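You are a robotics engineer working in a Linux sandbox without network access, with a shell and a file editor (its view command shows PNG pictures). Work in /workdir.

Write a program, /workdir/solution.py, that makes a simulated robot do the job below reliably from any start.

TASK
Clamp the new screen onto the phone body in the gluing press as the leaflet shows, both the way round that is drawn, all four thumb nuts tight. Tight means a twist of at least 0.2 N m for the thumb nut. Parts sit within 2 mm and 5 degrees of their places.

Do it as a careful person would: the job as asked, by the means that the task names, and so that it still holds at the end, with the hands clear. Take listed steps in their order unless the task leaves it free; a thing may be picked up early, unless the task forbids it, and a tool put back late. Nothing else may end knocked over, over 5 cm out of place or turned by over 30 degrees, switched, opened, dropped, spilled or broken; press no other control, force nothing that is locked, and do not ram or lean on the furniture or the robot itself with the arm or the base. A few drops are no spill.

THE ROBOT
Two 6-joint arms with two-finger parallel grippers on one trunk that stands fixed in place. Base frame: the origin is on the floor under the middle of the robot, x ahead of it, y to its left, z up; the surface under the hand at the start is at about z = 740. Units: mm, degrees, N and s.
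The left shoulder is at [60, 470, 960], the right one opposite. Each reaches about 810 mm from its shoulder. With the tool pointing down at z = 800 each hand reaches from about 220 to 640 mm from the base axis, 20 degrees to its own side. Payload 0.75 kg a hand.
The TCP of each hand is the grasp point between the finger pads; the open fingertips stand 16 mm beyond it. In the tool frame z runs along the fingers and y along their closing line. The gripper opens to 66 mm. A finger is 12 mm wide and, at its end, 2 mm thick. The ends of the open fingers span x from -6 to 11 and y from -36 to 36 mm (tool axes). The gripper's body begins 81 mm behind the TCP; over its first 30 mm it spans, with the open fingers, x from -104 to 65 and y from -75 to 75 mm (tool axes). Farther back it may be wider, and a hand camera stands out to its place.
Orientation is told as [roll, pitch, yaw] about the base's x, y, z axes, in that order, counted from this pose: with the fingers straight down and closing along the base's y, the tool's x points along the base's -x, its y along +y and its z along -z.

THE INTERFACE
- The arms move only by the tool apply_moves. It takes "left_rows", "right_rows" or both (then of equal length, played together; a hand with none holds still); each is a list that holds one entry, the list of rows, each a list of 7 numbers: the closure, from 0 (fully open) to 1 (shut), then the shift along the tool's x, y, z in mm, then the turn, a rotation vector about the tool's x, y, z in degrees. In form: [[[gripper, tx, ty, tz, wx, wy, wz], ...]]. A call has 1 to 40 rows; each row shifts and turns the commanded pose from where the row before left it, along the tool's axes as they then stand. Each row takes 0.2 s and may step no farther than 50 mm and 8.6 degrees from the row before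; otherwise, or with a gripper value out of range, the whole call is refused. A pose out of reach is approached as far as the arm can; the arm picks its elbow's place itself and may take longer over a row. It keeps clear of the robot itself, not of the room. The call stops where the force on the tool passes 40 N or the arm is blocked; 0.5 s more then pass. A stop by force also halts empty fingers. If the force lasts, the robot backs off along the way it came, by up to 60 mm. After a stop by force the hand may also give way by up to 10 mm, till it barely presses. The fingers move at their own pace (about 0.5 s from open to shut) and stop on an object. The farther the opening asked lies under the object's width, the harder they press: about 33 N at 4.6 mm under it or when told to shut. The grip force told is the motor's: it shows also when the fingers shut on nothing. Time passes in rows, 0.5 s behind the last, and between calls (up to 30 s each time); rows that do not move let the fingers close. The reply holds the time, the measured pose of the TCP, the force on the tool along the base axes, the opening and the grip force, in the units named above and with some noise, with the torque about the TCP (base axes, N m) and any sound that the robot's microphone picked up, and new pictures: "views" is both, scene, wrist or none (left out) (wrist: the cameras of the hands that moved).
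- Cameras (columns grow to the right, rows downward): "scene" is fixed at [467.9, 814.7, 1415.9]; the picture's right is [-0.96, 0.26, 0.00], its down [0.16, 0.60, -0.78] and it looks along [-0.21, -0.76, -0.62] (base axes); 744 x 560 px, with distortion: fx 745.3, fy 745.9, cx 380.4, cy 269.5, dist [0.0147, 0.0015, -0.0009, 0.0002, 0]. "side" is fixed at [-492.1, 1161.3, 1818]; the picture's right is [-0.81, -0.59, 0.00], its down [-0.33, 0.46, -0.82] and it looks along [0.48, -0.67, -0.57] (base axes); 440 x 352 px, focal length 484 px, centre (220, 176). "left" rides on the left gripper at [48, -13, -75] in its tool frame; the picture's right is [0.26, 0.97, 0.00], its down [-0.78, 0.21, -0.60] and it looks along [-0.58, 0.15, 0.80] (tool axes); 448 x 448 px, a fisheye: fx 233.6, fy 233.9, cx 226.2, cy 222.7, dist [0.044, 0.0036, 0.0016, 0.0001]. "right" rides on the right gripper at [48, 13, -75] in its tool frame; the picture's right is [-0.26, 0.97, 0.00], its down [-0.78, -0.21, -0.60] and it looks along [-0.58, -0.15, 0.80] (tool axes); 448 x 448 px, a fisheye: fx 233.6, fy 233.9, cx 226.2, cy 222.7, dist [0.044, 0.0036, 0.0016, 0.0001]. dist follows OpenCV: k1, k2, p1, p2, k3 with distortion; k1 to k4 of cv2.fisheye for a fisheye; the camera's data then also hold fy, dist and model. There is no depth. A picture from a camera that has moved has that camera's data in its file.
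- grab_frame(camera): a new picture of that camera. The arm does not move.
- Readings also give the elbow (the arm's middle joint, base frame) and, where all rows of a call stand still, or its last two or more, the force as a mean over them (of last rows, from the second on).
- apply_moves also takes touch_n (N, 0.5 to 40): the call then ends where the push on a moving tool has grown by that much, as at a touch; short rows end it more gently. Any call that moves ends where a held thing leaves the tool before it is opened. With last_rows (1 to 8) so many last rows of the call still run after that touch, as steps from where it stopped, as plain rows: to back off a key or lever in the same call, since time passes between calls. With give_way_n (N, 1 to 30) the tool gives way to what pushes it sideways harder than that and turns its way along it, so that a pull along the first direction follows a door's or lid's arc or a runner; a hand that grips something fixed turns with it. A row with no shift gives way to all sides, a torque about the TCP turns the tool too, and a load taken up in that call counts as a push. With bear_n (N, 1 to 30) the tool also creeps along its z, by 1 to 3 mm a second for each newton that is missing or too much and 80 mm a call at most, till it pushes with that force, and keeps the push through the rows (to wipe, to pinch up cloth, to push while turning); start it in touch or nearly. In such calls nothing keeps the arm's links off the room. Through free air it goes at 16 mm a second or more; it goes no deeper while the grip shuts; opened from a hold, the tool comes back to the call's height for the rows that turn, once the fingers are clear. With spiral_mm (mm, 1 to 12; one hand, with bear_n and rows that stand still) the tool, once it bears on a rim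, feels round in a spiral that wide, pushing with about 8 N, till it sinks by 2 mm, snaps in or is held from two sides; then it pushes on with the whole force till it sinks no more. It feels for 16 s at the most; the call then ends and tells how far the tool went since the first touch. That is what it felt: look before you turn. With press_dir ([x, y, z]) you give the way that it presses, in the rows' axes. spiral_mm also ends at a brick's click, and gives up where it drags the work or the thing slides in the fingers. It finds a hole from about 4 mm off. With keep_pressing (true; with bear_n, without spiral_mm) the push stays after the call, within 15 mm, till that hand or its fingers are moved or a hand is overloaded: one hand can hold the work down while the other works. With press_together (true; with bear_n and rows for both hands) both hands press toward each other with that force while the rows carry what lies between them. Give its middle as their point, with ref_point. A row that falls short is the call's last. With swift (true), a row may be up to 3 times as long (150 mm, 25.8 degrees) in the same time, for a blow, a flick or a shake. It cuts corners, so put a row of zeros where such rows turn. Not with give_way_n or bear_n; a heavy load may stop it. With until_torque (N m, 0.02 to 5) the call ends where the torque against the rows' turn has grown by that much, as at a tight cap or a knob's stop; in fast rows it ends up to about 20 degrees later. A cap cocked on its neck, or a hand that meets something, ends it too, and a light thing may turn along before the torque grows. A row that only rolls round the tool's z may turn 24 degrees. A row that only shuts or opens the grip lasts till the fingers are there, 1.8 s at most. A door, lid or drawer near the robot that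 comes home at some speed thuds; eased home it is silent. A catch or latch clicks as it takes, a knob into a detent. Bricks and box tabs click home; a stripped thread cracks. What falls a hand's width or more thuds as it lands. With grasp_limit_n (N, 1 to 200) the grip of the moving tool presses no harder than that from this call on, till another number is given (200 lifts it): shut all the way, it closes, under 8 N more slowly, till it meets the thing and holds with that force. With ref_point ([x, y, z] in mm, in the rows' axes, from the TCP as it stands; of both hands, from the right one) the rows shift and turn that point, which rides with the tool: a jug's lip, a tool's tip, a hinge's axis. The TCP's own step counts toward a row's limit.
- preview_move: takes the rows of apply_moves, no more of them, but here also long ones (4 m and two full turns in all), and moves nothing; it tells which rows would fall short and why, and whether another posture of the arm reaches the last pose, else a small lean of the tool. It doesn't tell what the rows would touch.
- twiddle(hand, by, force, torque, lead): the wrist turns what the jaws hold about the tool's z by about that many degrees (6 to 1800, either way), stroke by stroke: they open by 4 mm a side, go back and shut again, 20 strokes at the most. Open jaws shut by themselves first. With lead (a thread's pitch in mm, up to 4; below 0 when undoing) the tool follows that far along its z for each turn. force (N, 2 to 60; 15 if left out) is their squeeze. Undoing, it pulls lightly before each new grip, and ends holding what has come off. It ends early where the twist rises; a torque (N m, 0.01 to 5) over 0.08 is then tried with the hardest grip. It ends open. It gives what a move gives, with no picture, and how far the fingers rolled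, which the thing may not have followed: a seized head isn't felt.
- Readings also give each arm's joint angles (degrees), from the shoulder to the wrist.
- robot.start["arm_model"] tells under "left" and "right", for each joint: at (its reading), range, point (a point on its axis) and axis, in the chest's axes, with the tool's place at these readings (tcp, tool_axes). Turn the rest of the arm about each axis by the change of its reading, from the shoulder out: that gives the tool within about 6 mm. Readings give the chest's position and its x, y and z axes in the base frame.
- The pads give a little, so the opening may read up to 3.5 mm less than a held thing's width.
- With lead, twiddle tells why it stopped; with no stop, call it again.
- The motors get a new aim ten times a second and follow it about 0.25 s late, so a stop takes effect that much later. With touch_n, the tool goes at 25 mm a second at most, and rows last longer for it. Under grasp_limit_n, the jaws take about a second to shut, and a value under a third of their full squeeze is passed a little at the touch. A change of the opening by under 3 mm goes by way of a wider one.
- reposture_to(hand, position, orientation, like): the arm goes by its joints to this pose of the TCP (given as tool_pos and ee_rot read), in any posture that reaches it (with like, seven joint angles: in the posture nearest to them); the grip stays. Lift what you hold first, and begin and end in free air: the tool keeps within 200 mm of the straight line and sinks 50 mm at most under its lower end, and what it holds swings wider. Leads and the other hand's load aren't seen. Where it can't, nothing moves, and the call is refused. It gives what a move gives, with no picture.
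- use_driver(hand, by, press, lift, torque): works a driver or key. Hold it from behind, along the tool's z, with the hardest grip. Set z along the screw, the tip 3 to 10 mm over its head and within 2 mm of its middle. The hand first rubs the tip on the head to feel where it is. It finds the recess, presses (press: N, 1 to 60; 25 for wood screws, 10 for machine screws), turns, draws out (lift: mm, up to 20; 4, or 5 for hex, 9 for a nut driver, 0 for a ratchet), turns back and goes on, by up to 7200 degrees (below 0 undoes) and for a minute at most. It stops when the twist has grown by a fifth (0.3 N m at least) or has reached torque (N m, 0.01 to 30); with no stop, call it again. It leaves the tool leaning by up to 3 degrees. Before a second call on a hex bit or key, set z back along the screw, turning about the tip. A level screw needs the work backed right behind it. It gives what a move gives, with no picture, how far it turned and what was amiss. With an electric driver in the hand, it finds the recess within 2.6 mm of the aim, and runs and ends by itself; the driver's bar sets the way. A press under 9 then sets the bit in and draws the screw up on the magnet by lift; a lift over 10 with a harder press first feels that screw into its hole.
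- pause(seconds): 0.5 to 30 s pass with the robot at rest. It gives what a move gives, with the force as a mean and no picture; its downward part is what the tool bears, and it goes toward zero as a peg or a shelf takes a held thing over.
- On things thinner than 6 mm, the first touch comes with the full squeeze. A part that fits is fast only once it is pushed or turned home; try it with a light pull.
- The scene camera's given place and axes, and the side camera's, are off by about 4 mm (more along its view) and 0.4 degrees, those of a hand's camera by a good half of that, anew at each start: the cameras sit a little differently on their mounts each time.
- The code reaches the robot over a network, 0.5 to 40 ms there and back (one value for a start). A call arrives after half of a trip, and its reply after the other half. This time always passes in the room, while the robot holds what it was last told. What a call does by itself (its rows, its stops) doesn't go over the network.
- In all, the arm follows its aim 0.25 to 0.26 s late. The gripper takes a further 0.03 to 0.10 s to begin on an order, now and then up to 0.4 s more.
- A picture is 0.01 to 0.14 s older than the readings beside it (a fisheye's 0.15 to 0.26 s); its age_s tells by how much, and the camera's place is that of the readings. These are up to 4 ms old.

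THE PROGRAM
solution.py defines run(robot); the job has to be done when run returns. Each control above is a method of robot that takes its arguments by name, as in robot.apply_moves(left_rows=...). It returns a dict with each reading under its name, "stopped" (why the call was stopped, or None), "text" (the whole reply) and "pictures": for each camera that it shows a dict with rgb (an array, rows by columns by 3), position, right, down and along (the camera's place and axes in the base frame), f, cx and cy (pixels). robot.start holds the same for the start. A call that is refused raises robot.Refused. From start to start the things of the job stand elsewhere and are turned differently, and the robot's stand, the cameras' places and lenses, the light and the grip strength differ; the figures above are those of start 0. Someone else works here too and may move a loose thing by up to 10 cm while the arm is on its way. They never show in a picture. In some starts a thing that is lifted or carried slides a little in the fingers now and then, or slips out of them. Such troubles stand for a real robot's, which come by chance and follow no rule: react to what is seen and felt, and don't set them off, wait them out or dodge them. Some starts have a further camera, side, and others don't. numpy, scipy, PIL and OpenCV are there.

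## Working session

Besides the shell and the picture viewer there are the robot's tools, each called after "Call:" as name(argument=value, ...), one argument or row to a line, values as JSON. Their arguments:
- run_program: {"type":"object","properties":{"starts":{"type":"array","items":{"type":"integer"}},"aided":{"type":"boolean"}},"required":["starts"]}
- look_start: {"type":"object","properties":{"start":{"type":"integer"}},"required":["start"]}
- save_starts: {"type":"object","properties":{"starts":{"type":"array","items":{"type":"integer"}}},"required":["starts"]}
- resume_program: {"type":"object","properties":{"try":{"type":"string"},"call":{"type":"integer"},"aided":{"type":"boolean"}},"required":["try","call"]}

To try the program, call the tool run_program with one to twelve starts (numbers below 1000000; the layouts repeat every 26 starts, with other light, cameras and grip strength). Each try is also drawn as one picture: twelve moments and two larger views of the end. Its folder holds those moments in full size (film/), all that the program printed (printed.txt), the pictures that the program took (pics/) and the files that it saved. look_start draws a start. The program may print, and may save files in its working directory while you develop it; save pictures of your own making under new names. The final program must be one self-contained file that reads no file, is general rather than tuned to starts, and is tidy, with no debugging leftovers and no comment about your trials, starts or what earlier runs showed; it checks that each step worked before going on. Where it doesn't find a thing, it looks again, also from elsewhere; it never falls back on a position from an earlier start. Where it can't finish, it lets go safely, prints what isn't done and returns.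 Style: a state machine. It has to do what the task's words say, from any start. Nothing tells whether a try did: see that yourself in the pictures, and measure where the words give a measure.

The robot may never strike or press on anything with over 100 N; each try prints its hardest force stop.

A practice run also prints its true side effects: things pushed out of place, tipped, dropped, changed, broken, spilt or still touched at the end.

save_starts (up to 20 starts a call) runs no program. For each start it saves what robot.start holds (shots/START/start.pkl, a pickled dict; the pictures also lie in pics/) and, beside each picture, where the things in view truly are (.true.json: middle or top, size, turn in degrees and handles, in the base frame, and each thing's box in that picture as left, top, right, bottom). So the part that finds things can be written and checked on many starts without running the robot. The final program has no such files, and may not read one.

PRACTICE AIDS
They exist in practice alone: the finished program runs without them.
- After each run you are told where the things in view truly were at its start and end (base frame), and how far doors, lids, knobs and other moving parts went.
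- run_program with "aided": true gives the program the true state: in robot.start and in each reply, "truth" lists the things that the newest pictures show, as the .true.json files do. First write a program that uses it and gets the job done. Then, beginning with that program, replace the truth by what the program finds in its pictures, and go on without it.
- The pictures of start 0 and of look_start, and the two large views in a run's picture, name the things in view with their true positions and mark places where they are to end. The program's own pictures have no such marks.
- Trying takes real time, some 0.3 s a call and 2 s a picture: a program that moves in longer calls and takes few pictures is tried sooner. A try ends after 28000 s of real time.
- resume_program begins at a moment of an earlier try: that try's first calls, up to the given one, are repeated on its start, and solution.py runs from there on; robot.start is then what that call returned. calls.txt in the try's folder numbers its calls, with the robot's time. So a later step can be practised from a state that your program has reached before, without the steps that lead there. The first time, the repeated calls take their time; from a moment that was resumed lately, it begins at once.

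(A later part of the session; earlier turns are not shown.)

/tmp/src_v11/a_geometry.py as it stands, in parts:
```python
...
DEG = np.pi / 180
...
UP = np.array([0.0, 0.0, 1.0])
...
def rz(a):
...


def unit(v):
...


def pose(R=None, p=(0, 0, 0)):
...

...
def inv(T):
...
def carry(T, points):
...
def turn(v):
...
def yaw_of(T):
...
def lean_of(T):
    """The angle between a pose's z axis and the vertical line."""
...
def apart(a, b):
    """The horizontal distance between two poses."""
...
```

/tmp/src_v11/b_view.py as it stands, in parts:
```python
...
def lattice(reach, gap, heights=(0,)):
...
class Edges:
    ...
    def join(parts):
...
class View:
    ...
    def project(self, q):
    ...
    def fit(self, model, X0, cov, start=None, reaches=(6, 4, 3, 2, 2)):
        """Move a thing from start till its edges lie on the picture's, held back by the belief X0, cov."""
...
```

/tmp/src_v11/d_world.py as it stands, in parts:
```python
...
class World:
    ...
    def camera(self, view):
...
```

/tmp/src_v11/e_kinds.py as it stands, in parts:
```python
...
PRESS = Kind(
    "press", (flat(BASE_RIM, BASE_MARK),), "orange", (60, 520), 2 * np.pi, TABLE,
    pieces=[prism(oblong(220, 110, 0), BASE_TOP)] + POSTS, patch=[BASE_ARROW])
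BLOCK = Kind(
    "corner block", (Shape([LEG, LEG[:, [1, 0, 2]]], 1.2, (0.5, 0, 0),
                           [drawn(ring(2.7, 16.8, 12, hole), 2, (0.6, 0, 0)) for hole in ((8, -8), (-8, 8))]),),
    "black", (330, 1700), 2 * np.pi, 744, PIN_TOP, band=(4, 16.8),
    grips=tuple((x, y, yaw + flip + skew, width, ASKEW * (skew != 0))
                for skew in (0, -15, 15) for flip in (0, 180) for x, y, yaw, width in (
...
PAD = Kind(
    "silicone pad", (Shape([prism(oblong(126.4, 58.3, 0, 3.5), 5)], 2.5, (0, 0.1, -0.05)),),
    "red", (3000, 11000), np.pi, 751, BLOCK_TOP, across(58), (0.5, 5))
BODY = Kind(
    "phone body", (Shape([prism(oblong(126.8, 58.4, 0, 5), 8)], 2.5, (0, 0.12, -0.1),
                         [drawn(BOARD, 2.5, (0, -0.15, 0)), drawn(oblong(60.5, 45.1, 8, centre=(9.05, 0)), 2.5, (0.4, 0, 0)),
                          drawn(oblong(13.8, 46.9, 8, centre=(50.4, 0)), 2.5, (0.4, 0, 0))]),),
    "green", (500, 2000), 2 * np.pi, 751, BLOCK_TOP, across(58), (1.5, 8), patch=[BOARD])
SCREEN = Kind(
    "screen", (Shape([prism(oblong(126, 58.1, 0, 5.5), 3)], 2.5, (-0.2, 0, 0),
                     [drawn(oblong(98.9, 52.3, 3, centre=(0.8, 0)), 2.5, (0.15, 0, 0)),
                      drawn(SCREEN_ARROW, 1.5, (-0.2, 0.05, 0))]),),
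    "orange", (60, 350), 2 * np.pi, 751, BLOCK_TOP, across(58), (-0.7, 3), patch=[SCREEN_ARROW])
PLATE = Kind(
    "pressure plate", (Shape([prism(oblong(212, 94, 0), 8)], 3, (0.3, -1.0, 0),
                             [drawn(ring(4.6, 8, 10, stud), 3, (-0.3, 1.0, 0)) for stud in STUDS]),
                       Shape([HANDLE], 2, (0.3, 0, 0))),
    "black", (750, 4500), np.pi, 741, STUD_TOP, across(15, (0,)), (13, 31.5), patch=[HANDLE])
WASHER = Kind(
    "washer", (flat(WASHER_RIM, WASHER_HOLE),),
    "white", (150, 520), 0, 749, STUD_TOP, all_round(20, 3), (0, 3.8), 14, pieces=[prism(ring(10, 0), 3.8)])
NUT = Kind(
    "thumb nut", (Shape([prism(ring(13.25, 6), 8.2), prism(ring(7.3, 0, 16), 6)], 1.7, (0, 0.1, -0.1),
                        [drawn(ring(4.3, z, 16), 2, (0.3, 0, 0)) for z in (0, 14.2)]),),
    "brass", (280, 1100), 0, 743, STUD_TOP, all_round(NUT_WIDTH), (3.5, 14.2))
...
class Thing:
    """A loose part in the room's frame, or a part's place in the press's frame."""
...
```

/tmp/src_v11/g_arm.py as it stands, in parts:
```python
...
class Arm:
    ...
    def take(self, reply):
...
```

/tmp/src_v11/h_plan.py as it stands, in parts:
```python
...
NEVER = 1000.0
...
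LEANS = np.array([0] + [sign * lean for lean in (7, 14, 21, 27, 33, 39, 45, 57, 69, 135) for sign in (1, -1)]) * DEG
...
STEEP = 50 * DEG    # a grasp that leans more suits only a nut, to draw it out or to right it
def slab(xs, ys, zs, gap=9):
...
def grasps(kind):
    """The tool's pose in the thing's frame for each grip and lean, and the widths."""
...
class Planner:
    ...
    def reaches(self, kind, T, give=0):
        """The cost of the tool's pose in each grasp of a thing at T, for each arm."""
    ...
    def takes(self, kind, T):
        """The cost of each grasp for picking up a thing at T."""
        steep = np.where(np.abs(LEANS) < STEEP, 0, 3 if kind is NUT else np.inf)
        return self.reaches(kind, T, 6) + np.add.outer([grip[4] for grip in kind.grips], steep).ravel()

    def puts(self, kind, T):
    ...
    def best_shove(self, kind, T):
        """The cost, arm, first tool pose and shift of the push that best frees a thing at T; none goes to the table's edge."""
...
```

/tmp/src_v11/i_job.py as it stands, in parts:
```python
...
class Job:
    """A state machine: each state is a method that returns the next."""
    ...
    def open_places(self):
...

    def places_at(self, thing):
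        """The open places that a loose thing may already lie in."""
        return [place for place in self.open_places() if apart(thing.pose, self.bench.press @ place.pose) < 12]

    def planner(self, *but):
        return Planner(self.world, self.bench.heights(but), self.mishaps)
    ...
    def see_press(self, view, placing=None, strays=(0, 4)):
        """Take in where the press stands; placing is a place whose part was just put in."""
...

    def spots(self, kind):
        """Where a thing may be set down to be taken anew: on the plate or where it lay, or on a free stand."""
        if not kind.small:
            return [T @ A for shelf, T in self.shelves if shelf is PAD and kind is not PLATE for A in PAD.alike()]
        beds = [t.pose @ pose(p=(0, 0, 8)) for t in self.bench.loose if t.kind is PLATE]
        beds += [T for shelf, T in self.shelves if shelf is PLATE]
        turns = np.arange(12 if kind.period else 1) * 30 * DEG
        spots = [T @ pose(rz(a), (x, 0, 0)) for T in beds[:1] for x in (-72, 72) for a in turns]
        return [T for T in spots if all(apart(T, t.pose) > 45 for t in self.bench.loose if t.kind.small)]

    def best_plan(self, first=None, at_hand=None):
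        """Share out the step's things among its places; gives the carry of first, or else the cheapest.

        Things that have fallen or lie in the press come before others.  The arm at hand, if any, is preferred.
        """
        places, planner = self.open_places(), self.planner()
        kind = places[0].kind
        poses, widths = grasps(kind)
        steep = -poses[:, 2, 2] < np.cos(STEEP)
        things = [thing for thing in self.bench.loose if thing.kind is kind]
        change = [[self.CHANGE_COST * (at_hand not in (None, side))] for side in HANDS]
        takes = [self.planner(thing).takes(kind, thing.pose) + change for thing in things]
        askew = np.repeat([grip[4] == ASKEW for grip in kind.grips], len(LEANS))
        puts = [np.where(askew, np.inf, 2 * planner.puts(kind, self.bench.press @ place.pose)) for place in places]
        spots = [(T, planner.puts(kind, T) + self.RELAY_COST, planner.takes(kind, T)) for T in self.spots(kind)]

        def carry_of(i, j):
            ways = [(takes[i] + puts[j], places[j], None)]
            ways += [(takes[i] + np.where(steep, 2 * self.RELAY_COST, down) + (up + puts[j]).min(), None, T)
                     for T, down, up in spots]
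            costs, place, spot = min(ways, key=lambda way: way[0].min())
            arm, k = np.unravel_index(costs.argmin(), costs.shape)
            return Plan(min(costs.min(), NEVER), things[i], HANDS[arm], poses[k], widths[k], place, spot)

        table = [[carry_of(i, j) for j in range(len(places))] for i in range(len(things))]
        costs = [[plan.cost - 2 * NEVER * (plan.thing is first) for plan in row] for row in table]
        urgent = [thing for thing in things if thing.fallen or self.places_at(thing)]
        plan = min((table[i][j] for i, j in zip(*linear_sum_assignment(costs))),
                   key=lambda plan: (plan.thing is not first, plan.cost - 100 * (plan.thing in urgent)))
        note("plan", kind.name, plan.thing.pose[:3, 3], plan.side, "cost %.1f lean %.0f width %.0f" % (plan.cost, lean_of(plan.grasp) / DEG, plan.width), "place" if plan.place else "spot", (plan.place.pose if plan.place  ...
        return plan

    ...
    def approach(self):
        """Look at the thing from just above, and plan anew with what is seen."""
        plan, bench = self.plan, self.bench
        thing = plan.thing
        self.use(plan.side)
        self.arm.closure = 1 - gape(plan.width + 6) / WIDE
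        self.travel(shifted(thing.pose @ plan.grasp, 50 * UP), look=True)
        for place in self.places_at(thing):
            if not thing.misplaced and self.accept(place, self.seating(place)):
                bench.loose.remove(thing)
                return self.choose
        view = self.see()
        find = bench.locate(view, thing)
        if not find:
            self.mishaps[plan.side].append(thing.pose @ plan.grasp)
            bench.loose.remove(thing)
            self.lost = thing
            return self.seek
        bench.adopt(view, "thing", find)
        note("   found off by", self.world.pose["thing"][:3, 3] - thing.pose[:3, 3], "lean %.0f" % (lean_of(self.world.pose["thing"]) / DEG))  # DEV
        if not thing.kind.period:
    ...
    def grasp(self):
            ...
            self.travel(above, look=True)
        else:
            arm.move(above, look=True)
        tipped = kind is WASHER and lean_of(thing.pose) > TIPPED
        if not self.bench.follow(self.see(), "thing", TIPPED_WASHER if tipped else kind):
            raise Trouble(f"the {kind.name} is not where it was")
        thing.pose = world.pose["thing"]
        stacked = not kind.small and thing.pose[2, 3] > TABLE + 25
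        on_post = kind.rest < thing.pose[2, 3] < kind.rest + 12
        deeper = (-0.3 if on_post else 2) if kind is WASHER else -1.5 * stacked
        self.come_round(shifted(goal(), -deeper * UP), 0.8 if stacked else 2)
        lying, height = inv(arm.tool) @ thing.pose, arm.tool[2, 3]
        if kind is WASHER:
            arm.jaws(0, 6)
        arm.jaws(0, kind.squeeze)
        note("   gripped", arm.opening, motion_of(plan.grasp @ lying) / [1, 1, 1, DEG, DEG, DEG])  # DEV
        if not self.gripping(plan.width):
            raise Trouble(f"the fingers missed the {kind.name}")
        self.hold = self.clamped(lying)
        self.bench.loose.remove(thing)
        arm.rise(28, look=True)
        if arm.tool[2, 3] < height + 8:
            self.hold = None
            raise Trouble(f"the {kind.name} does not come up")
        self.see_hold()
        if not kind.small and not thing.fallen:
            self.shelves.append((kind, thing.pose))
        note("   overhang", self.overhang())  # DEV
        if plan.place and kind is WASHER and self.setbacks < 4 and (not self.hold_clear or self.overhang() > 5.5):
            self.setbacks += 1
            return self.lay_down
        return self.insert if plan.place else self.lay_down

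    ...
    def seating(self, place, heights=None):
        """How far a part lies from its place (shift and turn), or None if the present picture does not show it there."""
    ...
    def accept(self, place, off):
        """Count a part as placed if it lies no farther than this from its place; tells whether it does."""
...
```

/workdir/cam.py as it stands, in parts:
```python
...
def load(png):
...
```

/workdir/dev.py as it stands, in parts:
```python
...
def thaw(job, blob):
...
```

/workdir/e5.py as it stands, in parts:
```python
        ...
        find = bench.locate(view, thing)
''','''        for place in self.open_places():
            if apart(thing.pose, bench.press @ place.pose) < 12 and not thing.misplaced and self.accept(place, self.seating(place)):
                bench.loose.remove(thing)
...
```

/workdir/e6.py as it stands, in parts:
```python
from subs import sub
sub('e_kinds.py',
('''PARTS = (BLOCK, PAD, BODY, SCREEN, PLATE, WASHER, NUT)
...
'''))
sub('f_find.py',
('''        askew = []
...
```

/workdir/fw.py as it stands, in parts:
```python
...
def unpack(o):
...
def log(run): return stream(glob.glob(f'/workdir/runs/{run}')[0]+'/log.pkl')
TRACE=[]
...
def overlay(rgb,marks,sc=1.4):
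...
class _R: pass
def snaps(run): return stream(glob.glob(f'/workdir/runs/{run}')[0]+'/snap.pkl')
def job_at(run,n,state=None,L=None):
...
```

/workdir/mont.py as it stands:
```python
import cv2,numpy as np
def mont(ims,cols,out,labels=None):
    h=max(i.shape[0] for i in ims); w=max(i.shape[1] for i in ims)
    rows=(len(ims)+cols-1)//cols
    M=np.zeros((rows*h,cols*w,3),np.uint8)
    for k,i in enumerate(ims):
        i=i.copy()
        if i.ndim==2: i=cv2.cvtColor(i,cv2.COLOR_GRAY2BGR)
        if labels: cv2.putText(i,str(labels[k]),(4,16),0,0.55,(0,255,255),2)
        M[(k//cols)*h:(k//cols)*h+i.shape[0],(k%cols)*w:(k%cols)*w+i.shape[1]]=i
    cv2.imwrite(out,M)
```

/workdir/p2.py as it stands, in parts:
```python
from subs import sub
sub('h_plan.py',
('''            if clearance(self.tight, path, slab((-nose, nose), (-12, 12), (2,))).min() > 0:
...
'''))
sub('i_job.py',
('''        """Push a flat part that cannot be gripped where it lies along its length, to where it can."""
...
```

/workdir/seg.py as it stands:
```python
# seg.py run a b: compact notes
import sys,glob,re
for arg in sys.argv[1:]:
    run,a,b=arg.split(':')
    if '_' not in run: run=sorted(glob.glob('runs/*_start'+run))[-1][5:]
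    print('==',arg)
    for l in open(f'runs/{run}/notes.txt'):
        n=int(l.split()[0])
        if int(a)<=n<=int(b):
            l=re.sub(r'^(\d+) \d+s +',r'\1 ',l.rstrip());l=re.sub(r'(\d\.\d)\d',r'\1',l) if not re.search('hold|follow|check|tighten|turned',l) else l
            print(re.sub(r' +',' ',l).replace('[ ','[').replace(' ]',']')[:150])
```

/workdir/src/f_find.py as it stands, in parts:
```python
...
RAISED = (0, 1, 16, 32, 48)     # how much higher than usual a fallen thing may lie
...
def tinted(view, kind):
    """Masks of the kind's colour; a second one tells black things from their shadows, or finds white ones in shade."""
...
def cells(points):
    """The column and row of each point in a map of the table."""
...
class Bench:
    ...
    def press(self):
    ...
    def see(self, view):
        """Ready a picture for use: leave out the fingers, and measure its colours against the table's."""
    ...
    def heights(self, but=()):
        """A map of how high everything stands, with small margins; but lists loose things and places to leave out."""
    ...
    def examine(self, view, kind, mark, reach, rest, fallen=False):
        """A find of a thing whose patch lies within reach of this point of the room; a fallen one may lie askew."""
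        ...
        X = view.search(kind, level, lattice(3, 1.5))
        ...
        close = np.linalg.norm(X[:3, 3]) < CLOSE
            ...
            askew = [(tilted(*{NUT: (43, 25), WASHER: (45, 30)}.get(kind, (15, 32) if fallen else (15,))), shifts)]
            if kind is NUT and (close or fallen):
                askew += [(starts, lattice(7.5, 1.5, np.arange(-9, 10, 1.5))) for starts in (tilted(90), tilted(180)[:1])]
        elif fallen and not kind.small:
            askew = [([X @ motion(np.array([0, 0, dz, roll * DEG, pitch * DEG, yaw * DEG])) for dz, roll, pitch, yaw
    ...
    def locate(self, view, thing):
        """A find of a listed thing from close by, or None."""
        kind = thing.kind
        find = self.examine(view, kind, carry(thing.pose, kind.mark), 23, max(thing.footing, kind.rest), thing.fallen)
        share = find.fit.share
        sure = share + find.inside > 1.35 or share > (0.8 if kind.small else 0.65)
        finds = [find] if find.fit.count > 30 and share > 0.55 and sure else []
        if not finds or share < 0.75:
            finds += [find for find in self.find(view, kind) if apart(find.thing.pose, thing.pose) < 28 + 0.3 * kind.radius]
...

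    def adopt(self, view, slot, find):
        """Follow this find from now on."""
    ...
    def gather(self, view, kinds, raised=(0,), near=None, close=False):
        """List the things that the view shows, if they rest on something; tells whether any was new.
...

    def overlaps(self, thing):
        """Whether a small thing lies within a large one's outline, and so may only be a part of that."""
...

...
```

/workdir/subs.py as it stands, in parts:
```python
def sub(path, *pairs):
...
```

View /workdir/v/s.png

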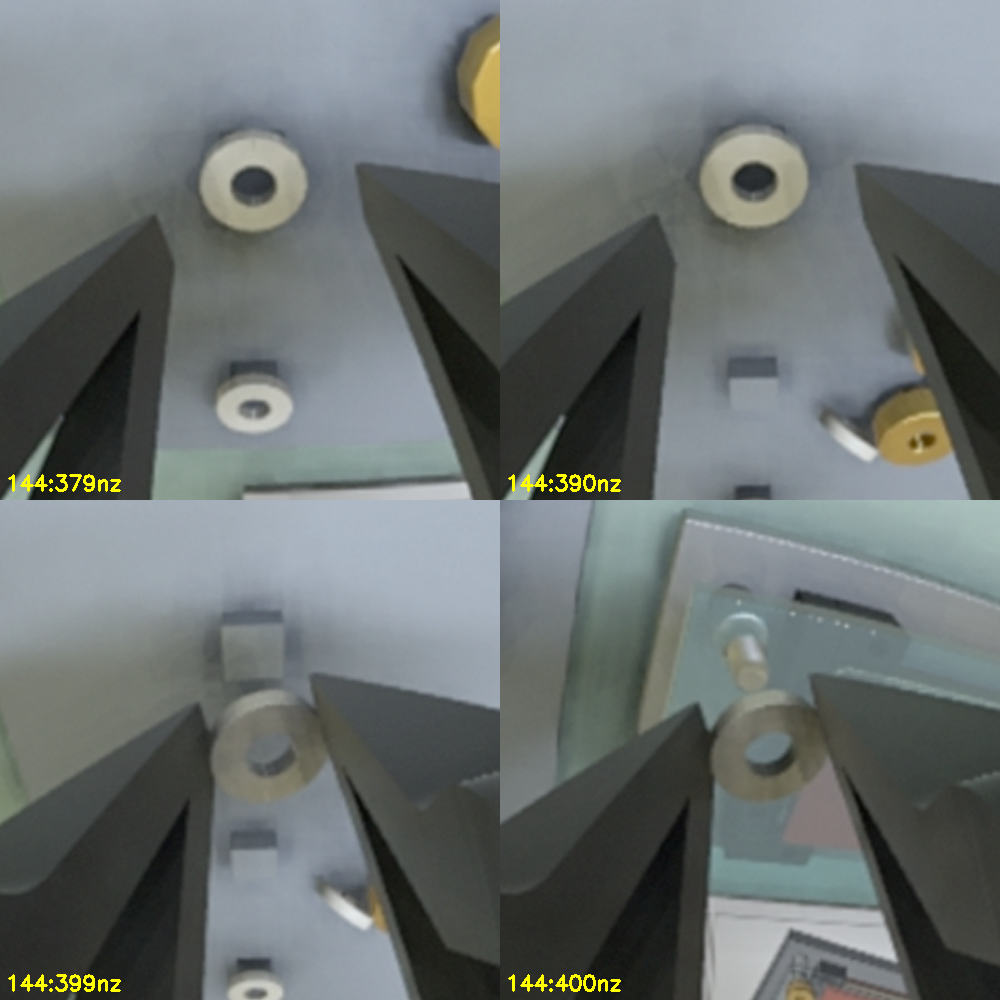

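```bash
cd /workdir && python - <<'E'
exec(open('subs.py').read())
sub('i_job.py',
("""        places, planner = self.open_places(), self.planner()
        kind = places[0].kind
""","""        places = self.open_places()
        kind = places[0].kind
"""),
("""        things = [thing for thing in self.bench.loose if thing.kind is kind]
        change =""","""        things = [thing for thing in self.bench.loose if thing.kind is kind]
        urgent = [thing for thing in things if thing.fallen or self.bench.on_press(thing)]
        planner = self.planner(*urgent)
        change ="""),
("""        urgent = [thing for thing in things if thing.fallen or self.places_at(thing)]
""",""),
("""    def places_at(self, thing):
        \"\"\"The open places that a loose thing may already lie in.\"\"\"
        return [place for place in self.open_places() if apart(thing.pose, self.bench.press @ place.pose) < 12]

""",""),
("""        for place in self.places_at(thing):
            if not thing.misplaced and self.accept(place, self.seating(place)):""",
"""        for place in self.open_places():
            if apart(thing.pose, bench.press @ place.pose) < 12 and not thing.misplaced and self.accept(place, self.seating(place)):"""),
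("""            bench.loose.remove(thing)
            self.lost = thing
            return self.seek""","""            bench.loose.remove(thing)
            self.vacate(thing)
            self.lost = thing
            return self.seek"""),
("""        if not kind.small and not thing.fallen:
            self.shelves.append((kind, thing.pose))
""","""        self.vacate(thing)
"""),
("""    def spots(self, kind):""","""    def vacate(self, thing):
        \"\"\"Note where the plate or a pad has rested, since other things may be set down there.\"\"\"
        if thing.kind is PLATE or thing.kind is PAD and not thing.fallen and not self.bench.on_press(thing):
            self.shelves.append((thing.kind, thing.pose))

    def spots(self, kind):"""))
sub('f_find.py',
("""    def overlaps(self, thing):""","""    def on_press(self, thing):
        return (np.abs(inv(self.press) @ thing.pose[:, 3])[:2] < PRESS.corners.max(0)[:2] + 8).all()

    def overlaps(self, thing):"""),
("""            if kind is NUT and (close or fallen):
                askew += [(starts, lattice(7.5, 1.5, np.arange(-9, 10, 1.5))) for starts in (tilted(90), tilted(180)[:1])]
""","""            if kind is not BLOCK and (close or fallen):
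                toppled = (tilted(90), tilted(180)[:1]) if kind is NUT else (tilted(60), tilted(75), tilted(90))
                askew += [(starts, lattice(7.5, 1.5, np.arange(-9, 10, 1.5))) for starts in toppled]
"""))
E
sed -n 30,93p src/c_shapes.py | grep -v '^$' | head -50; cat > t140.py <<'E'
exec(open('fw.py').read())
r='029_start144';L=log(r);ims=[]
for n in (507,508,509,510,511,519,520):
    J=job_at(r,507,'seek',L);s=list(L[n]['pictures'])[0];J.arm=J.arms[s];J.arm.take(unpack(L[n]));v=J.see();J.see_press(v);B=J.bench
    TRACE.clear();t0=time.time()
    B.gather(v,[WASHER],RAISED,J.lost.pose,n in(508,509))
    print(n,[(t.pose[:3,3].round().tolist(),round(lean_of(t.pose)/DEG),round(float(t.merit),2)) for t in B.loose if t.kind is WASHER],'%.1fs'%(time.time()-t0),sorted([(round(t[2],2),t[3],round(t[4],2)) for t in TRACE if t[0]=='find'])[::-1][:4])
    best=sorted([t for t in TRACE if t[0]=='find'],key=lambda t:-t[2]-t[4])[:1]
    if best:
        im=overlay(v.lens['rgb'],[(*t[5],'') for t in best],5);c=(best[0][5][0].mean(0)*5).astype(int);im=cv2.copyMakeBorder(im,150,150,150,150,0)[c[1]:c[1]+300,c[0]:c[0]+300];ims.append(im)
cv2.imwrite('v/s.png',np.hstack(ims[:5]))
E
python t140.py
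```

```text
def prism(corners, height):
    return np.vstack([corners, corners + height * UP])
def planes_of(piece):
    return np.unique(ConvexHull(piece).equations.round(5), axis=0)
def crossing(planes, points, eye, margin=0.0):
    """How far along the sight from each point to the eye it leaves a convex piece; -inf where it misses it."""
    rate, height = unit(eye - points) @ planes[:, :3].T + 1e-9, points @ planes[:, :3].T + planes[:, 3] - margin
    enter = np.where(rate < 0, -height / rate, -np.inf).max(1)
    leave = np.where(rate > 0, -height / rate, np.inf).min(1)
    return np.where(enter < leave, leave, -np.inf)
class Shape:
    """A thing made of convex pieces, with marks on its top faces or its underside, where its origin is."""
    def __init__(self, pieces, gap, step, marks=()):
        self.pieces = [np.asarray(piece, float) for piece in pieces]
        self.marks = list(marks)
        self.planes = [planes_of(piece) for piece in self.pieces]
        edges, faces, owner = [], [], []
        for k, piece in enumerate(self.pieces):
            hull = ConvexHull(piece)
            for i, neighbours in enumerate(hull.neighbors):
                for corner, j in enumerate(neighbours):
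                    n1, n2 = hull.equations[i, :3], hull.equations[j, :3]
                    if i < j and n1 @ n2 < 0.999:
                        a, b = piece[np.delete(hull.simplices[i], corner)]
                        points = stations(a, b, gap)
                        edges.append(Edges.of(points, unit(b - a), unit(n1 + n2), step))
                        faces += [(n1, n2)] * len(points)
                        owner += [k] * len(points)
        self.edges, self.faces, self.owner = Edges.join(edges), np.array(faces), np.array(owner)
    def __call__(self, eye):
        """The outline and the marks as seen from eye."""
        facing = (self.faces * (eye - self.edges.point)[:, None]).sum(2) > 0
        rim = facing[:, 0] != facing[:, 1]
        edges, owner = self.edges[rim], self.owner[rim]
        sight = unit(eye - edges.point)
        beside = edges.point + 0.5 * unit(edges.outward - sight * (sight * edges.outward).sum(1)[:, None])
        clear = np.ones(len(owner), bool)
        for k, planes in enumerate(self.planes if len(self.planes) > 1 else ()):
            clear &= np.isinf(crossing(planes, beside, eye)) | (owner == k)
        marks = [mark[unit(eye - mark.point)[:, 2] * np.where(mark.point[:, 2] > 0, 1, -1) > 0.3] for mark in self.marks]
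        return Edges.join([edges[clear]] + marks)
def finger_outline(opening):
    """The fingers' outline where it stands against the room, in the tool's frame."""
    lines = (((-2.55, 0.34, 13.0), (-25.05, 6.52, -50.0), 2.5, (-1, -1, 0)),
             ((7.0, 0.05, 16.7), (-2.0, -0.05, 16.15), 1.1, (0, -1, 1)),
             ((15.67, 18.14, -20.0), (9.18, 4.67, 12.0), 1.7, (1, 1, 1)))
    parts = []
    for s in (1, -1):
        for a, b, gap, outward in lines:
            a, b = (np.add(v, (0, opening / 2, 0)) * (1, s, 1) for v in (a, b))
507 [] 1.4s [(np.float64(0.44), 16, np.float64(0.31)), (np.float64(0.44), 16, np.float64(0.24)), (np.float64(0.25), 9, np.float64(0.0)), (np.float64(0.12), 6, np.float64(0.58))]
508 [] 2.1s [(np.float64(0.69), 25, np.float64(-0.04)), (np.float64(0.64), 23, np.float64(-0.04)), (np.float64(0.47), 17, np.float64(-0.03)), (np.float64(0.46), 11, np.float64(0.29))]
509 [] 2.1s [(np.float64(0.89), 32, np.float64(0.0)), (np.float64(0.81), 13, np.float64(0.61)), (np.float64(0.67), 32, np.float64(0.0)), (np.float64(0.54), 14, np.float64(0.0))]
510 [] 0.0s []
511 [] 1.6s [(np.float64(0.57), 17, np.float64(0.44)), (np.float64(0.5), 18, np.float64(0.19)), (np.float64(0.47), 15, np.float64(0.48)), (np.float64(0.41), 12, np.float64(0.3))]
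519 [] 2.5s [(np.float64(0.52), 11, np.float64(0.47)), (np.float64(0.5), 11, np.float64(0.49)), (np.float64(0.47), 16, np.float64(0.0)), (np.float64(0.45), 15, np.float64(0.0))]
520 [] 1.4s [(np.float64(0.42), 15, np.float64(0.78)), (np.float64(0.42), 15, np.float64(0.68)), (np.float64(0.39), 14, np.float64(0.71)), (np.float64(0.39), 12, np.float64(0.04))]
```

View /workdir/v/s.png

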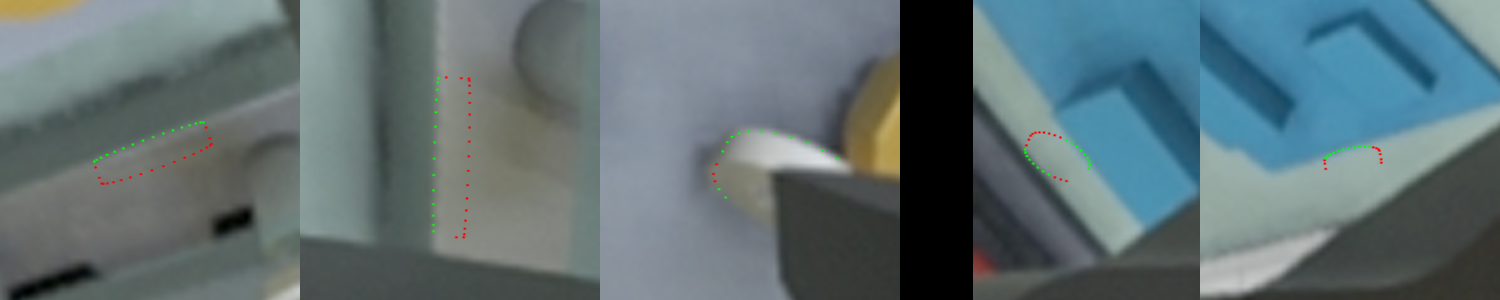

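```bash
cd /workdir && cat > t141.py <<'E'
exec(open('fw.py').read())
r='029_start144';L=log(r);ims=[];ms=[]
for n in (390,507,508,511,519,528,529):
    J=job_at(r,n,None,L);s=list(L[n]['pictures'])[0];J.arm=J.arms[s];J.arm.take(unpack(L[n]));v=J.see();B=J.bench
    X=inv(J.world.camera(v));p=np.array([529.,-186,752]);uv=v.project(carry(X,p[None]))[0]
    ground,usable,area=B.ground(v,753);out=[]
    for mask in tinted(v,WASHER):
        c,label=cv2.connectedComponents((mask&usable).astype(np.uint8));tot=np.bincount(label.ravel(),area.ravel(),c)
        out+=[round(tot[k]) for k in range(1,c) if np.hypot(*(ground[label==k].mean(0)-p)[:2])<18 and tot[k]>10]
    f=B.examine(v,WASHER,p,7,750,True)
    print(n,out,f.thing.pose[:3,3],round(lean_of(f.thing.pose)/DEG),round(f.fit.share,2),f.fit.count,round(f.inside,2),round(f.around,2),round(np.linalg.norm(f.fit.X[:3,3])))
    im=overlay(v.lens['rgb'],[(*f.fit.debug[:2],'')],5);c=(uv*5).astype(int);ims.append(cv2.copyMakeBorder(im,110,110,110,110,0)[c[1]:c[1]+220,c[0]:c[0]+220])
cv2.imwrite('v/s.png',np.hstack(ims))
E
python t141.py
```

```text
390 [88, 122] [ 521.54 -172.82  756.48] 90 0.54 15 0.0 0.08 166
507 [62, 89] [ 531.39 -179.64  750.87] 63 0.77 40 0.25 0.0 163
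508 [57, 100] [ 530.6  -180.58  751.02] 61 0.83 30 0.69 0.0 142
511 [74] [ 532.93 -182.59  749.56] 57 0.69 25 0.83 0.0 244
519 [81] [ 530.17 -167.2   754.26] 86 0.53 19 0.0 0.0 270
528 [50, 109] [ 530.99 -172.8   748.35] 86 0.61 22 0.0 0.03 290
529 [21, 92] [ 529.6  -166.23  757.21] 81 0.5 18 0.0 0.03 264
```

View /workdir/v/s.png

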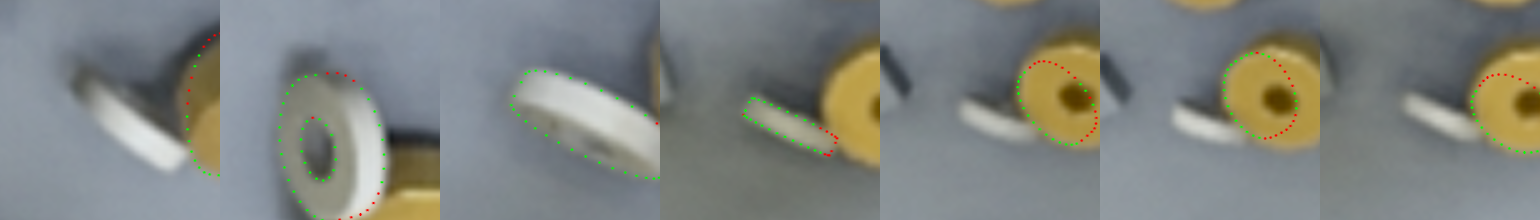

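```bash
cd /workdir && python - <<'E'
exec(open('subs.py').read())
sub('e_kinds.py',('"white", (150, 520)','"white", (50, 520)'))
sub('i_job.py',("on_post = kind.rest < thing.pose[2, 3] < kind.rest + 12","on_post = kind.rest < thing.pose[2, 3] < kind.rest + 12 and not tipped"))
E
cat > t142.py <<'E'
exec(open('fw.py').read())
r='029_start144';L=log(r)
f=lambda B:[(t.pose[:3,3].round().tolist(),round(lean_of(t.pose)/DEG),round(float(t.merit),2)) for t in B.loose if t.kind is WASHER]
def at(n,m,st):
    J=job_at(r,m,st,L);s=list(L[n]['pictures'])[0];J.arm=J.arms[s];J.arm.take(unpack(L[n]));return J,J.see()
for n in (508,509,511,518,519,520,527,528,529):
    J,v=at(n,507,'seek');B=J.bench;t0=time.time()
    B.gather(v,[WASHER],RAISED,J.lost.pose,n in(508,509))
    print(n,f(B),'%.1fs'%(time.time()-t0))
    if n==508: th=[t for t in B.loose if t.kind is WASHER][0]
J,v=at(507,506,'approach');B=J.bench
for t in (J.plan.thing,th):
    x=B.locate(v,t);print('locate',x and (x.thing.pose[:3,3],round(lean_of(x.thing.pose)/DEG),x.fit.share))
B.loose=[t for t in B.loose if t.kind is not WASHER]+[th];p=J.best_plan();print(p.cost,p.side,lean_of(p.grasp)/DEG,lean_of(th.pose@p.grasp)/DEG,p.place is not None)
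B.adopt(v,'thing',x);th.pose=J.world.pose['thing'];p=J.best_plan();print(th.pose[:3,3],lean_of(th.pose)/DEG,p.cost,p.side,lean_of(p.grasp)/DEG,lean_of(th.pose@p.grasp)/DEG,(th.pose@p.grasp)[2,1],p.place is not None)
r='029_start152';L=log(r)
for n in (240,252):
    J=job_at(r,n,'inspect',L);p=J.best_plan();print('152',p.cost,p.side,lean_of(p.grasp)/DEG)
E
python t142.py; cat t132.py | head -30
```

```text
508 [([531.0, -181.0, 756.0], 61, 1.38)] 5.8s
509 [] 3.6s
511 [([533.0, -183.0, 749.0], 57, 1.28)] 5.9s
exec(open('fw.py').read())
for r in sorted(glob.glob('runs/026_*')+glob.glob('runs/027_*'))[int(sys.argv[1])::2]:
    r=r[5:];S=snaps(r);k=[s for s in S if s[1]=='choose'][0]
    with open(f'runs/{r}/log.pkl','rb') as f: L=[pickle.load(f) for _ in range(k[0]+1)]
    rr=_R();rr.start=unpack(L[0]);J=Job(rr);thaw(J,k[2]);old=[t for t in J.bench.loose if t.kind is NUT]
    J.bench.loose=[t for t in J.bench.loose if t.kind is not NUT]
    for n in range(1,k[0]+1):
        if L[n]['pictures']:
            s=list(L[n]['pictures'])[0];J.arm=J.arms[s];J.arm.take(unpack(L[n]));J.bench.gather(J.see(),[NUT])
    new=sorted([t for t in J.bench.loose if t.kind is NUT],key=lambda t:0.6*J.bench.overlaps(t)-t.merit)
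    print(r,len(old),[('%.1f'%t.merit,int(min(apart(t.pose,o.pose) for o in old)),int(np.degrees(np.arccos(t.pose[2,2])))) for t in new])Traceback (most recent call last):
  File "/workdir/t142.py", line 7, in <module>
    J,v=at(n,507,'seek');B=J.bench;t0=time.time()
        ~~^^^^^^^^^^^^^^
  File "/workdir/t142.py", line 5, in at
    J=job_at(r,m,st,L);s=list(L[n]['pictures'])[0];J.arm=J.arms[s];J.arm.take(unpack(L[n]));return J,J.see()
                         ~~~~~~~~~~~~~~~~~~~~~~^^^
IndexError: list index out of range
```

```bash
cd /workdir && sed -i 's/for n in (508,509,511,518,519,520,527,528,529):/for n in (508,519,520,528,529):/' t142.py && python t142.py; cat > t143.py <<'E'
exec(open('fw.py').read())
for r in sorted(glob.glob('runs/029_*'))[int(sys.argv[1])::2]:
    r=r[5:];S=snaps(r);k=[s for s in S if s[1]=='choose'][0]
    with open(f'runs/{r}/log.pkl','rb') as f: L=[pickle.load(f) for _ in range(k[0]+1)]
    rr=_R();rr.start=unpack(L[0]);J=Job(rr);thaw(J,k[2]);old=[t for t in J.bench.loose if t.kind is WASHER]
    J.bench.loose=[t for t in J.bench.loose if t.kind is not WASHER]
    for n in range(1,k[0]+1):
        if L[n]['pictures']:
            s=list(L[n]['pictures'])[0];J.arm=J.arms[s];J.arm.take(unpack(L[n]));J.bench.gather(J.see(),[WASHER],(0,1))
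    new=sorted([t for t in J.bench.loose if t.kind is WASHER],key=lambda t:0.6*J.bench.overlaps(t)-t.merit)
    print(r[4:],len(old),' '.join('%.1f/%d/%d'%(t.merit,min(apart(t.pose,o.pose) for o in old),lean_of(t.pose)/DEG) for t in new))
E
(python t143.py 0 & python t143.py 1; wait)
```

```text
508 [([531.0, -181.0, 756.0], 61, 1.38)] 6.6s
519 [] 7.2s
520 [([532.0, -180.0, 756.0], 62, 1.23)] 8.0s
528 [] 4.0s
529 [([531.0, -182.0, 749.0], 59, 1.27)] 10.8s
locate None
locate None
7.787131868484654 right 21.0 43.9396684394172 True
start131 4 1.6/0/0 1.6/0/0 1.5/0/0 1.5/0/0 1.4/441/56 1.4/380/54 1.4/401/52
start136 4 1.6/0/0 1.5/0/0 1.5/0/0 1.5/0/0 1.4/418/66 1.4/355/58
start144 4 1.6/0/0 1.6/0/0 1.5/0/0 1.5/0/0 1.4/430/44 1.1/412/58
start147 4 1.6/0/0 1.6/0/0 1.5/0/0 1.5/1/0 1.4/428/50
start149 4 1.6/1/0 1.6/1/0 1.5/0/0 1.5/0/0 1.4/376/56
start152 4 1.6/0/0 1.6/0/0 1.5/0/0 1.5/0/0 1.4/371/54
start130 4 1.6/0/0 1.6/1/0 1.5/1/0 1.5/0/0 1.1/417/59
start135 4 1.6/0/0 1.6/0/0 1.6/1/0 1.5/0/0
start140 4 1.6/1/0 1.6/0/0 1.5/0/0 1.5/0/0 1.5/391/59 1.0/398/55
start145 4 1.6/0/0 1.6/0/0 1.6/0/0 1.5/435/59 1.4/434/60 1.4/2/0 1.0/443/32
start148 4 1.6/0/0 1.6/2/0 1.5/366/57 1.5/2/0 1.5/0/0
start150 4 1.5/2/0 1.5/2/0 1.5/0/0 1.5/427/62 1.4/1/0 1.5/428/60 1.2/403/50Traceback (most recent call last):
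  File "/workdir/t142.py", line 15, in <module>
    B.adopt(v,'thing',x);th.pose=J.world.pose['thing'];p=J.best_plan();print(th.pose[:3,3],lean_of(th.pose)/DEG,p.cost,p.side,lean_of(p.grasp)/DEG,lean_of(th.pose@p.grasp)/DEG,(th.pose@p.grasp)[2,1],p.place is not None)
    ~~~~~~~^^^^^^^^^^^^^
  File "/workdir/src/f_find.py", line 241, in adopt
    self.world.suppose(slot, find.guess, find.doubt)
                             ^^^^^^^^^^
AttributeError: 'NoneType' object has no attribute 'guess'
```

```bash
cd /workdir && python - <<'E'
exec(open('subs.py').read())
sub('f_find.py',("""        kind = thing.kind
        find = self.examine(view, kind, carry(thing.pose, kind.mark), 23, max(thing.footing, kind.rest), thing.fallen)
        share = find.fit.share
        sure = share + find.inside > 1.35 or share > (0.8 if kind.small else 0.65)
        finds = [find] if find.fit.count > 30 and share > 0.55 and sure else []
""","""        kind, on_rim = thing.kind, thing.kind is WASHER and lean_of(thing.pose) > 50 * DEG
        find = self.examine(view, kind, carry(thing.pose, kind.mark), 5 if on_rim else 23, max(thing.footing, kind.rest), thing.fallen)
        share = find.fit.share
        sure = share + find.inside > 1.35 or share > (0.8 if kind.small and not on_rim else 0.65)
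        finds = [find] if find.fit.count > (20 if on_rim else 30) and share > 0.55 and sure else []
"""))
E
sed -i 's/for n in (508,519,520,528,529):/for n in (508,):/' t142.py && python t142.py > /tmp/o1 2>&1 & cd /workdir; sleep 1; cat > t144.py <<'E'
exec(open('fw.py').read())
for r,a,b in (('029_start144',512,530),('029_start135',826,835),('028_start107',318,327)):
    L=log(r);J=job_at(r,a,'survey',L);B=J.bench;B.loose=[]
    for n in range(a+1,b+1):
        if L[n]['pictures']:
            s=list(L[n]['pictures'])[0];J.arm=J.arms[s];J.arm.take(unpack(L[n]));v=J.see();J.see_press(v);B.gather(v,[WASHER],RAISED)
    print(r,[(t.pose[:3,3].round().tolist(),round(lean_of(t.pose)/DEG),round(float(t.merit),2)) for t in B.loose])
E
python t144.py; wait; cat /tmp/o1
```

```text
029_start144 [([494.0, 37.0, 750.0], 48, 1.0), ([533.0, -183.0, 749.0], 59, 1.29)]
029_start135 []
028_start107 [([281.0, -208.0, 752.0], 0, 1.6), ([347.0, -207.0, 752.0], 0, 1.59), ([480.0, -205.0, 752.0], 0, 1.51), ([413.0, -206.0, 753.0], 0, 1.61)]
508 [([531.0, -181.0, 756.0], 61, 1.38)] 5.7s
locate None
locate (array([ 531.27, -179.86,  751.13]), 63, np.float64(0.75))
7.787131868484654 right 21.0 43.9396684394172 True
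[ 531.24 -179.83  751.1 ] 62.77675003311142 9.178054931520755 right 21.0 49.50731656133526 0.6372017790709907 True
152 1.7580827869190985 left 0.0
152 1.7260636691379845 left 0.0
```

```bash
cd /workdir && python - <<'E'
exec(open('subs.py').read())
sub('h_plan.py',('''        """The cost of each grasp for picking up a thing at T."""
        steep = np.where(np.abs(LEANS) < STEEP, 0, 3 if kind is NUT else np.inf)
        return self.reaches(kind, T, 6) + np.add.outer([grip[4] for grip in kind.grips], steep).ravel()
''','''        """The cost of each grasp for picking up a thing at T; on a round one, the fingers had best close level."""
        steep = np.where(np.abs(LEANS) < STEEP, 0, 3 if kind is NUT else np.inf)
        slant = 100 * (T @ grasps(kind)[0])[:, 2, 1] ** 2 * (kind.period == 0)
        return self.reaches(kind, T, 6) + slant + np.add.outer([grip[4] for grip in kind.grips], steep).ravel()
'''))
E
cat >> t142.py <<'E'
r='029_start144';L=log(r);J,v=at(507,506,'approach');B=J.bench;B.loose=[t for t in B.loose if t.kind is not WASHER]+[th]
c=J.planner(th).takes(WASHER,th.pose)[1];poses=grasps(WASHER)[0]
for k in np.argsort(c)[:6]: print(k//len(LEANS),LEANS[k%len(LEANS)]/DEG,round(c[k],1),round((th.pose@poses[k])[2,1],2),round(lean_of(th.pose@poses[k])/DEG))
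print([(t.kind.name,t.pose[:3,3].round()) for t in B.loose if apart(t.pose,th.pose)<60])
E
python t142.py | tail -11
```

```text
16.296486440944186 right 26.999999999999996 35.698485631901946 True
[ 531.24 -179.83  751.1 ] 62.77675003311142 30.874433116307163 right 32.99999999999999 36.89101927479335 0.45495812857081147 True
152 1.7580827869190985 left 0.0
152 1.7260636691379845 left 0.0
23 -45.0 24.2 0.45 30
23 -39.0 24.7 0.45 33
11 45.0 24.9 -0.45 30
11 39.0 25.4 -0.45 33
23 -33.0 25.4 0.45 37
22 -45.0 42.6 0.24 22
[('thumb nut', array([ 531., -168.,  741.])), ('washer', array([ 531., -180.,  751.]))]
```

```bash
cd /workdir && python st.py 029_start148 | cut -c300-; python seg.py 148:550:556 148:616:626 131:926:940 | grep -v "follow press\|aim \|lower:" | cut -c1-110; python st.py 029_start131 | cut -c330-
```

```text
 | 401 wasL7:v | 431 nutR0: LAY_DO | 450 nutL7: !thumb nut is not where RECOVE@451 | 455 nutR0:sv SCREW@478 SEEK@513 | 516 nutR0: LAY_DO | 534 nutL7:sv !left arm was stopped: out RECOVE@554 SCREW@558 | 610 nutR7: !right arm was stopped: stopped RECOVE@622sv SCREW@640 | 716 nutL21:sv SCREW@739 TIGHTE@785 SCREW@835 TIGHTE@863 TIGHTE@881 TIGHTE@909 TIGHTE@942 TIGHTE@966 TIGHTE@985 TIGHTE@1001 TIGHTE@1022

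== 148:550:556
551 first stroke 30 [-2.1 -0.3 0.9] 0.0
552 pulled up 0.7 24.2 14.1
552 seated [1.4 -1.3 -7.5 -0.7 0.8 -143.3]
552 STATE release
554 stopped ['left hand out of reach, approached as far as the arm can: row 1 (row 1: the arm is stretched; sh
554 TROUBLE the left arm was stopped: out of reach
554 STATE recover
556 stopped ['left hand out of reach, approached as far as the arm can: row 1 (row 1: joint 2 at its end (1 is
== 148:616:626
618 gripped 25.4 [-1.9 -0.1 0.1 -0.3 0.4 0.3]
619 hold thumb nut 0.98 47 [0.98 0.35 1.63 -0.26 0.57 -0.01]
619 overhang -1.0
619 STATE insert
620 hold thumb nut 0.98 47 [-0.53 -0.09 0.87 0.36 -0.61 0.]
621 hold thumb nut 0.98 47 [-0.16 -0.03 0.1 -0.18 0.37 0.]
622 stopped stopped in row 2 (right hand): the force on the tool passed its limit at 40 N (the readings are fr
622 TROUBLE the right arm was stopped: stopped in row 2 (right hand): the force on the tool passed its limit a
622 STATE recover
625 STATE insert
626 hold thumb nut 1.00 48 [0.19 0.06 0.02 -0.1 0.27 0.]
== 131:926:940
928 grip 24.6 [0.9 -2.3 17.4]
929 tighten 0.0 -0.09 [0.27 -2.24 -0.41 -0.03 -0.24 0.03] -154.84 24.40
930 tighten 4.0 0.00 [0.3 -1.68 -1.47 -0.03 0.41 0.44] -151.38 24.10
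931 tighten 7.8 0.06 [0.3 -1.79 -1.25 -0.02 0.31 1.07] -148.88 23.90
932 tighten 11.0 0.16 [0.3 -1.57 -1.64 -0.07 0.41 1.13] -146.29 23.90
933 tighten 13.6 0.12 [0.27 -1.5 -1.8 0.02 0.53 1.1] -144.45 23.90
934 tighten 15.4 0.12 [0.22 -1.23 -2.05 0.14 0.68 0.69] -141.90 23.50
935 stopped stopped in row 1 (left hand): the held thing left the tool; the commanded pose is now the measured
935 TROUBLE the left arm was stopped: stopped in row 1 (left hand): the held thing left the tool; the commande
935 STATE recover
938 STATE choose
938 STATE tighten
938 stroke of 44 right lean 0 [92. -34.3]
940 check thumb nut 0.84 62 [0.96 0.45 0.06 -0.37 0.63 -0.]
1 nutR7:sv SCREW@542 | 604 nutR0: LAY_DO | 623 nutL7:sv SCREW@640 | 704 nutR7: LAY_DO | 723 nutL7:sv SCREW@745 TIGHTE@779 TIGHTE@797 TIGHTE@822 TIGHTE@852 TIGHTE@874 TIGHTE@896 TIGHTE@922 !left arm was stopped: stopped RECOVE@935 TIGHTE@938 TIGHTE@962
```

```bash
cd /workdir && cat > t145.py <<'E'
exec(open('fw.py').read())
import collections
rng=np.random.default_rng(int(sys.argv[1]));tot=collections.Counter();bad=collections.Counter();t0=time.time()
for r in sorted(glob.glob('runs/029_*'))[int(sys.argv[1])::2]:
    r=r[5:];S=snaps(r)
    with open(f'runs/{r}/log.pkl','rb') as f: L0=unpack(pickle.load(f))
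    for s in [s for s in S if s[1]=='insert']:
        rr=_R();rr.start=L0;J=Job(rr);thaw(J,s[2]);B=J.bench;kind=J.plan.thing.kind
        if J.plan.place not in J.open_places(): continue
        a,b=J.plan.thing.pose,B.press@J.plan.place.pose
        for k in range(1 if kind.small else 5):
            u=rng.uniform(0.1,1.05);xy=a[:2,3]*(1-u)+b[:2,3]*u+rng.normal(0,12,2)
            dy=(yaw_of(b)-yaw_of(a)+np.pi)%(2*np.pi)-np.pi if kind.period>4 else ((yaw_of(b)-yaw_of(a)+np.pi/2)%np.pi-np.pi/2)
            T=pose(rz((yaw_of(a)+min(u,1)*dy+rng.normal(0,.15))*(kind.period>0)),(*xy,0))
            H=B.heights();pts=carry(T,slab(*[(kind.corners[:,i].min()*.9,kind.corners[:,i].max()*.9) for i in (0,1)],(0,),4));c=cells(pts);h=np.maximum(H[c[:,1],c[:,0]],741)
            if h.max()>800: continue
            from scipy.optimize import linprog
            d=pts[:,:2]-xy;sol=linprog([0,0,1],A_ub=-np.c_[d,np.ones(len(d))],b_ub=-h,bounds=[(-.35,.35)]*2+[(None,None)]).x
            if kind.small and np.ptp(h)>2: continue
            n=unit([-sol[0],-sol[1],1]);T=pose(turn(np.cross(UP,n))@T[:3,:3],(*xy,sol[2]))
            t=Thing(kind,T,1.7,True);B.loose.append(t);p=J.best_plan(t);tot[kind.name]+=1
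            if p.cost>=NEVER:
                tk=J.planner(t).takes(kind,T).min();X=inv(B.press)@T
                sh=kind in(PAD,BODY,SCREEN) and T[2,3]<746 and np.isinf(tk) and J.planner(t).best_shove(kind,T)[0]<NEVER
                if not sh: bad[kind.name]+=1;print(r[9:],kind.name[-6:],T[:3,3].round(),'inpress',X[:2,3].round(),'yaw',round(yaw_of(X)/DEG),'lean',round(lean_of(T)/DEG),'take %.0f'%tk,'spots',len(J.spots(kind)))
            B.loose.remove(t)
print(dict(tot),dict(bad),round(time.time()-t0))
E
(timeout 500 python t145.py 0 > /tmp/o0 2>&1 & timeout 500 python t145.py 1 > /tmp/o1 2>&1; wait); cat /tmp/o0 /tmp/o1 | sed 's/  */ /g' | tail -45
```

```text
135 ne pad [505. 141. 787.] inpress [-84. -14.] yaw 153 lean 25 take inf spots 2
135 e body [496. 204. 741.] inpress [-145. -21.] yaw -85 lean 0 take inf spots 2
{'corner block': 12, 'silicone pad': 75, 'phone body': 30, 'screen': 30, 'pressure plate': 30, 'washer': 20, 'thumb nut': 16} {'silicone pad': 1, 'phone body': 1} 56
{'corner block': 13, 'silicone pad': 65, 'phone body': 30, 'screen': 30, 'pressure plate': 25, 'washer': 13, 'thumb nut': 7} {} 53
```

```bash
cd /workdir && diff -u /tmp/src_v11/i_job.py src/i_job.py | grep '^[+-]' | cut -c1-150; diff -rq /tmp/src_v11 src; ./build.sh && rm -rf /tmp/src_v12 && cp -r src /tmp/src_v12 && ls runs | tail -2
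```

```text
--- /tmp/src_v11/i_job.py	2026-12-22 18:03:24.082426712 +0000
+++ src/i_job.py	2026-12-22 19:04:45.071128465 +0000
-    def places_at(self, thing):
-        """The open places that a loose thing may already lie in."""
-        return [place for place in self.open_places() if apart(thing.pose, self.bench.press @ place.pose) < 12]
-
+    def vacate(self, thing):
+        """Note where the plate or a pad has rested, since other things may be set down there."""
+        if thing.kind is PLATE or thing.kind is PAD and not thing.fallen and not self.bench.on_press(thing):
+            self.shelves.append((thing.kind, thing.pose))
+
-        places, planner = self.open_places(), self.planner()
+        places = self.open_places()
+        urgent = [thing for thing in things if thing.fallen or self.bench.on_press(thing)]
+        planner = self.planner(*urgent)
-        urgent = [thing for thing in things if thing.fallen or self.places_at(thing)]
-        for place in self.places_at(thing):
-            if not thing.misplaced and self.accept(place, self.seating(place)):
+        for place in self.open_places():
+            if apart(thing.pose, bench.press @ place.pose) < 12 and not thing.misplaced and self.accept(place, self.seating(place)):
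+            self.vacate(thing)
-        on_post = kind.rest < thing.pose[2, 3] < kind.rest + 12
+        on_post = kind.rest < thing.pose[2, 3] < kind.rest + 12 and not tipped
-        if not kind.small and not thing.fallen:
-            self.shelves.append((kind, thing.pose))
+        self.vacate(thing)
Files /tmp/src_v11/e_kinds.py and src/e_kinds.py differ
Files /tmp/src_v11/f_find.py and src/f_find.py differ
Files /tmp/src_v11/h_plan.py and src/h_plan.py differ
Files /tmp/src_v11/i_job.py and src/i_job.py differ
029_start150
029_start152
```

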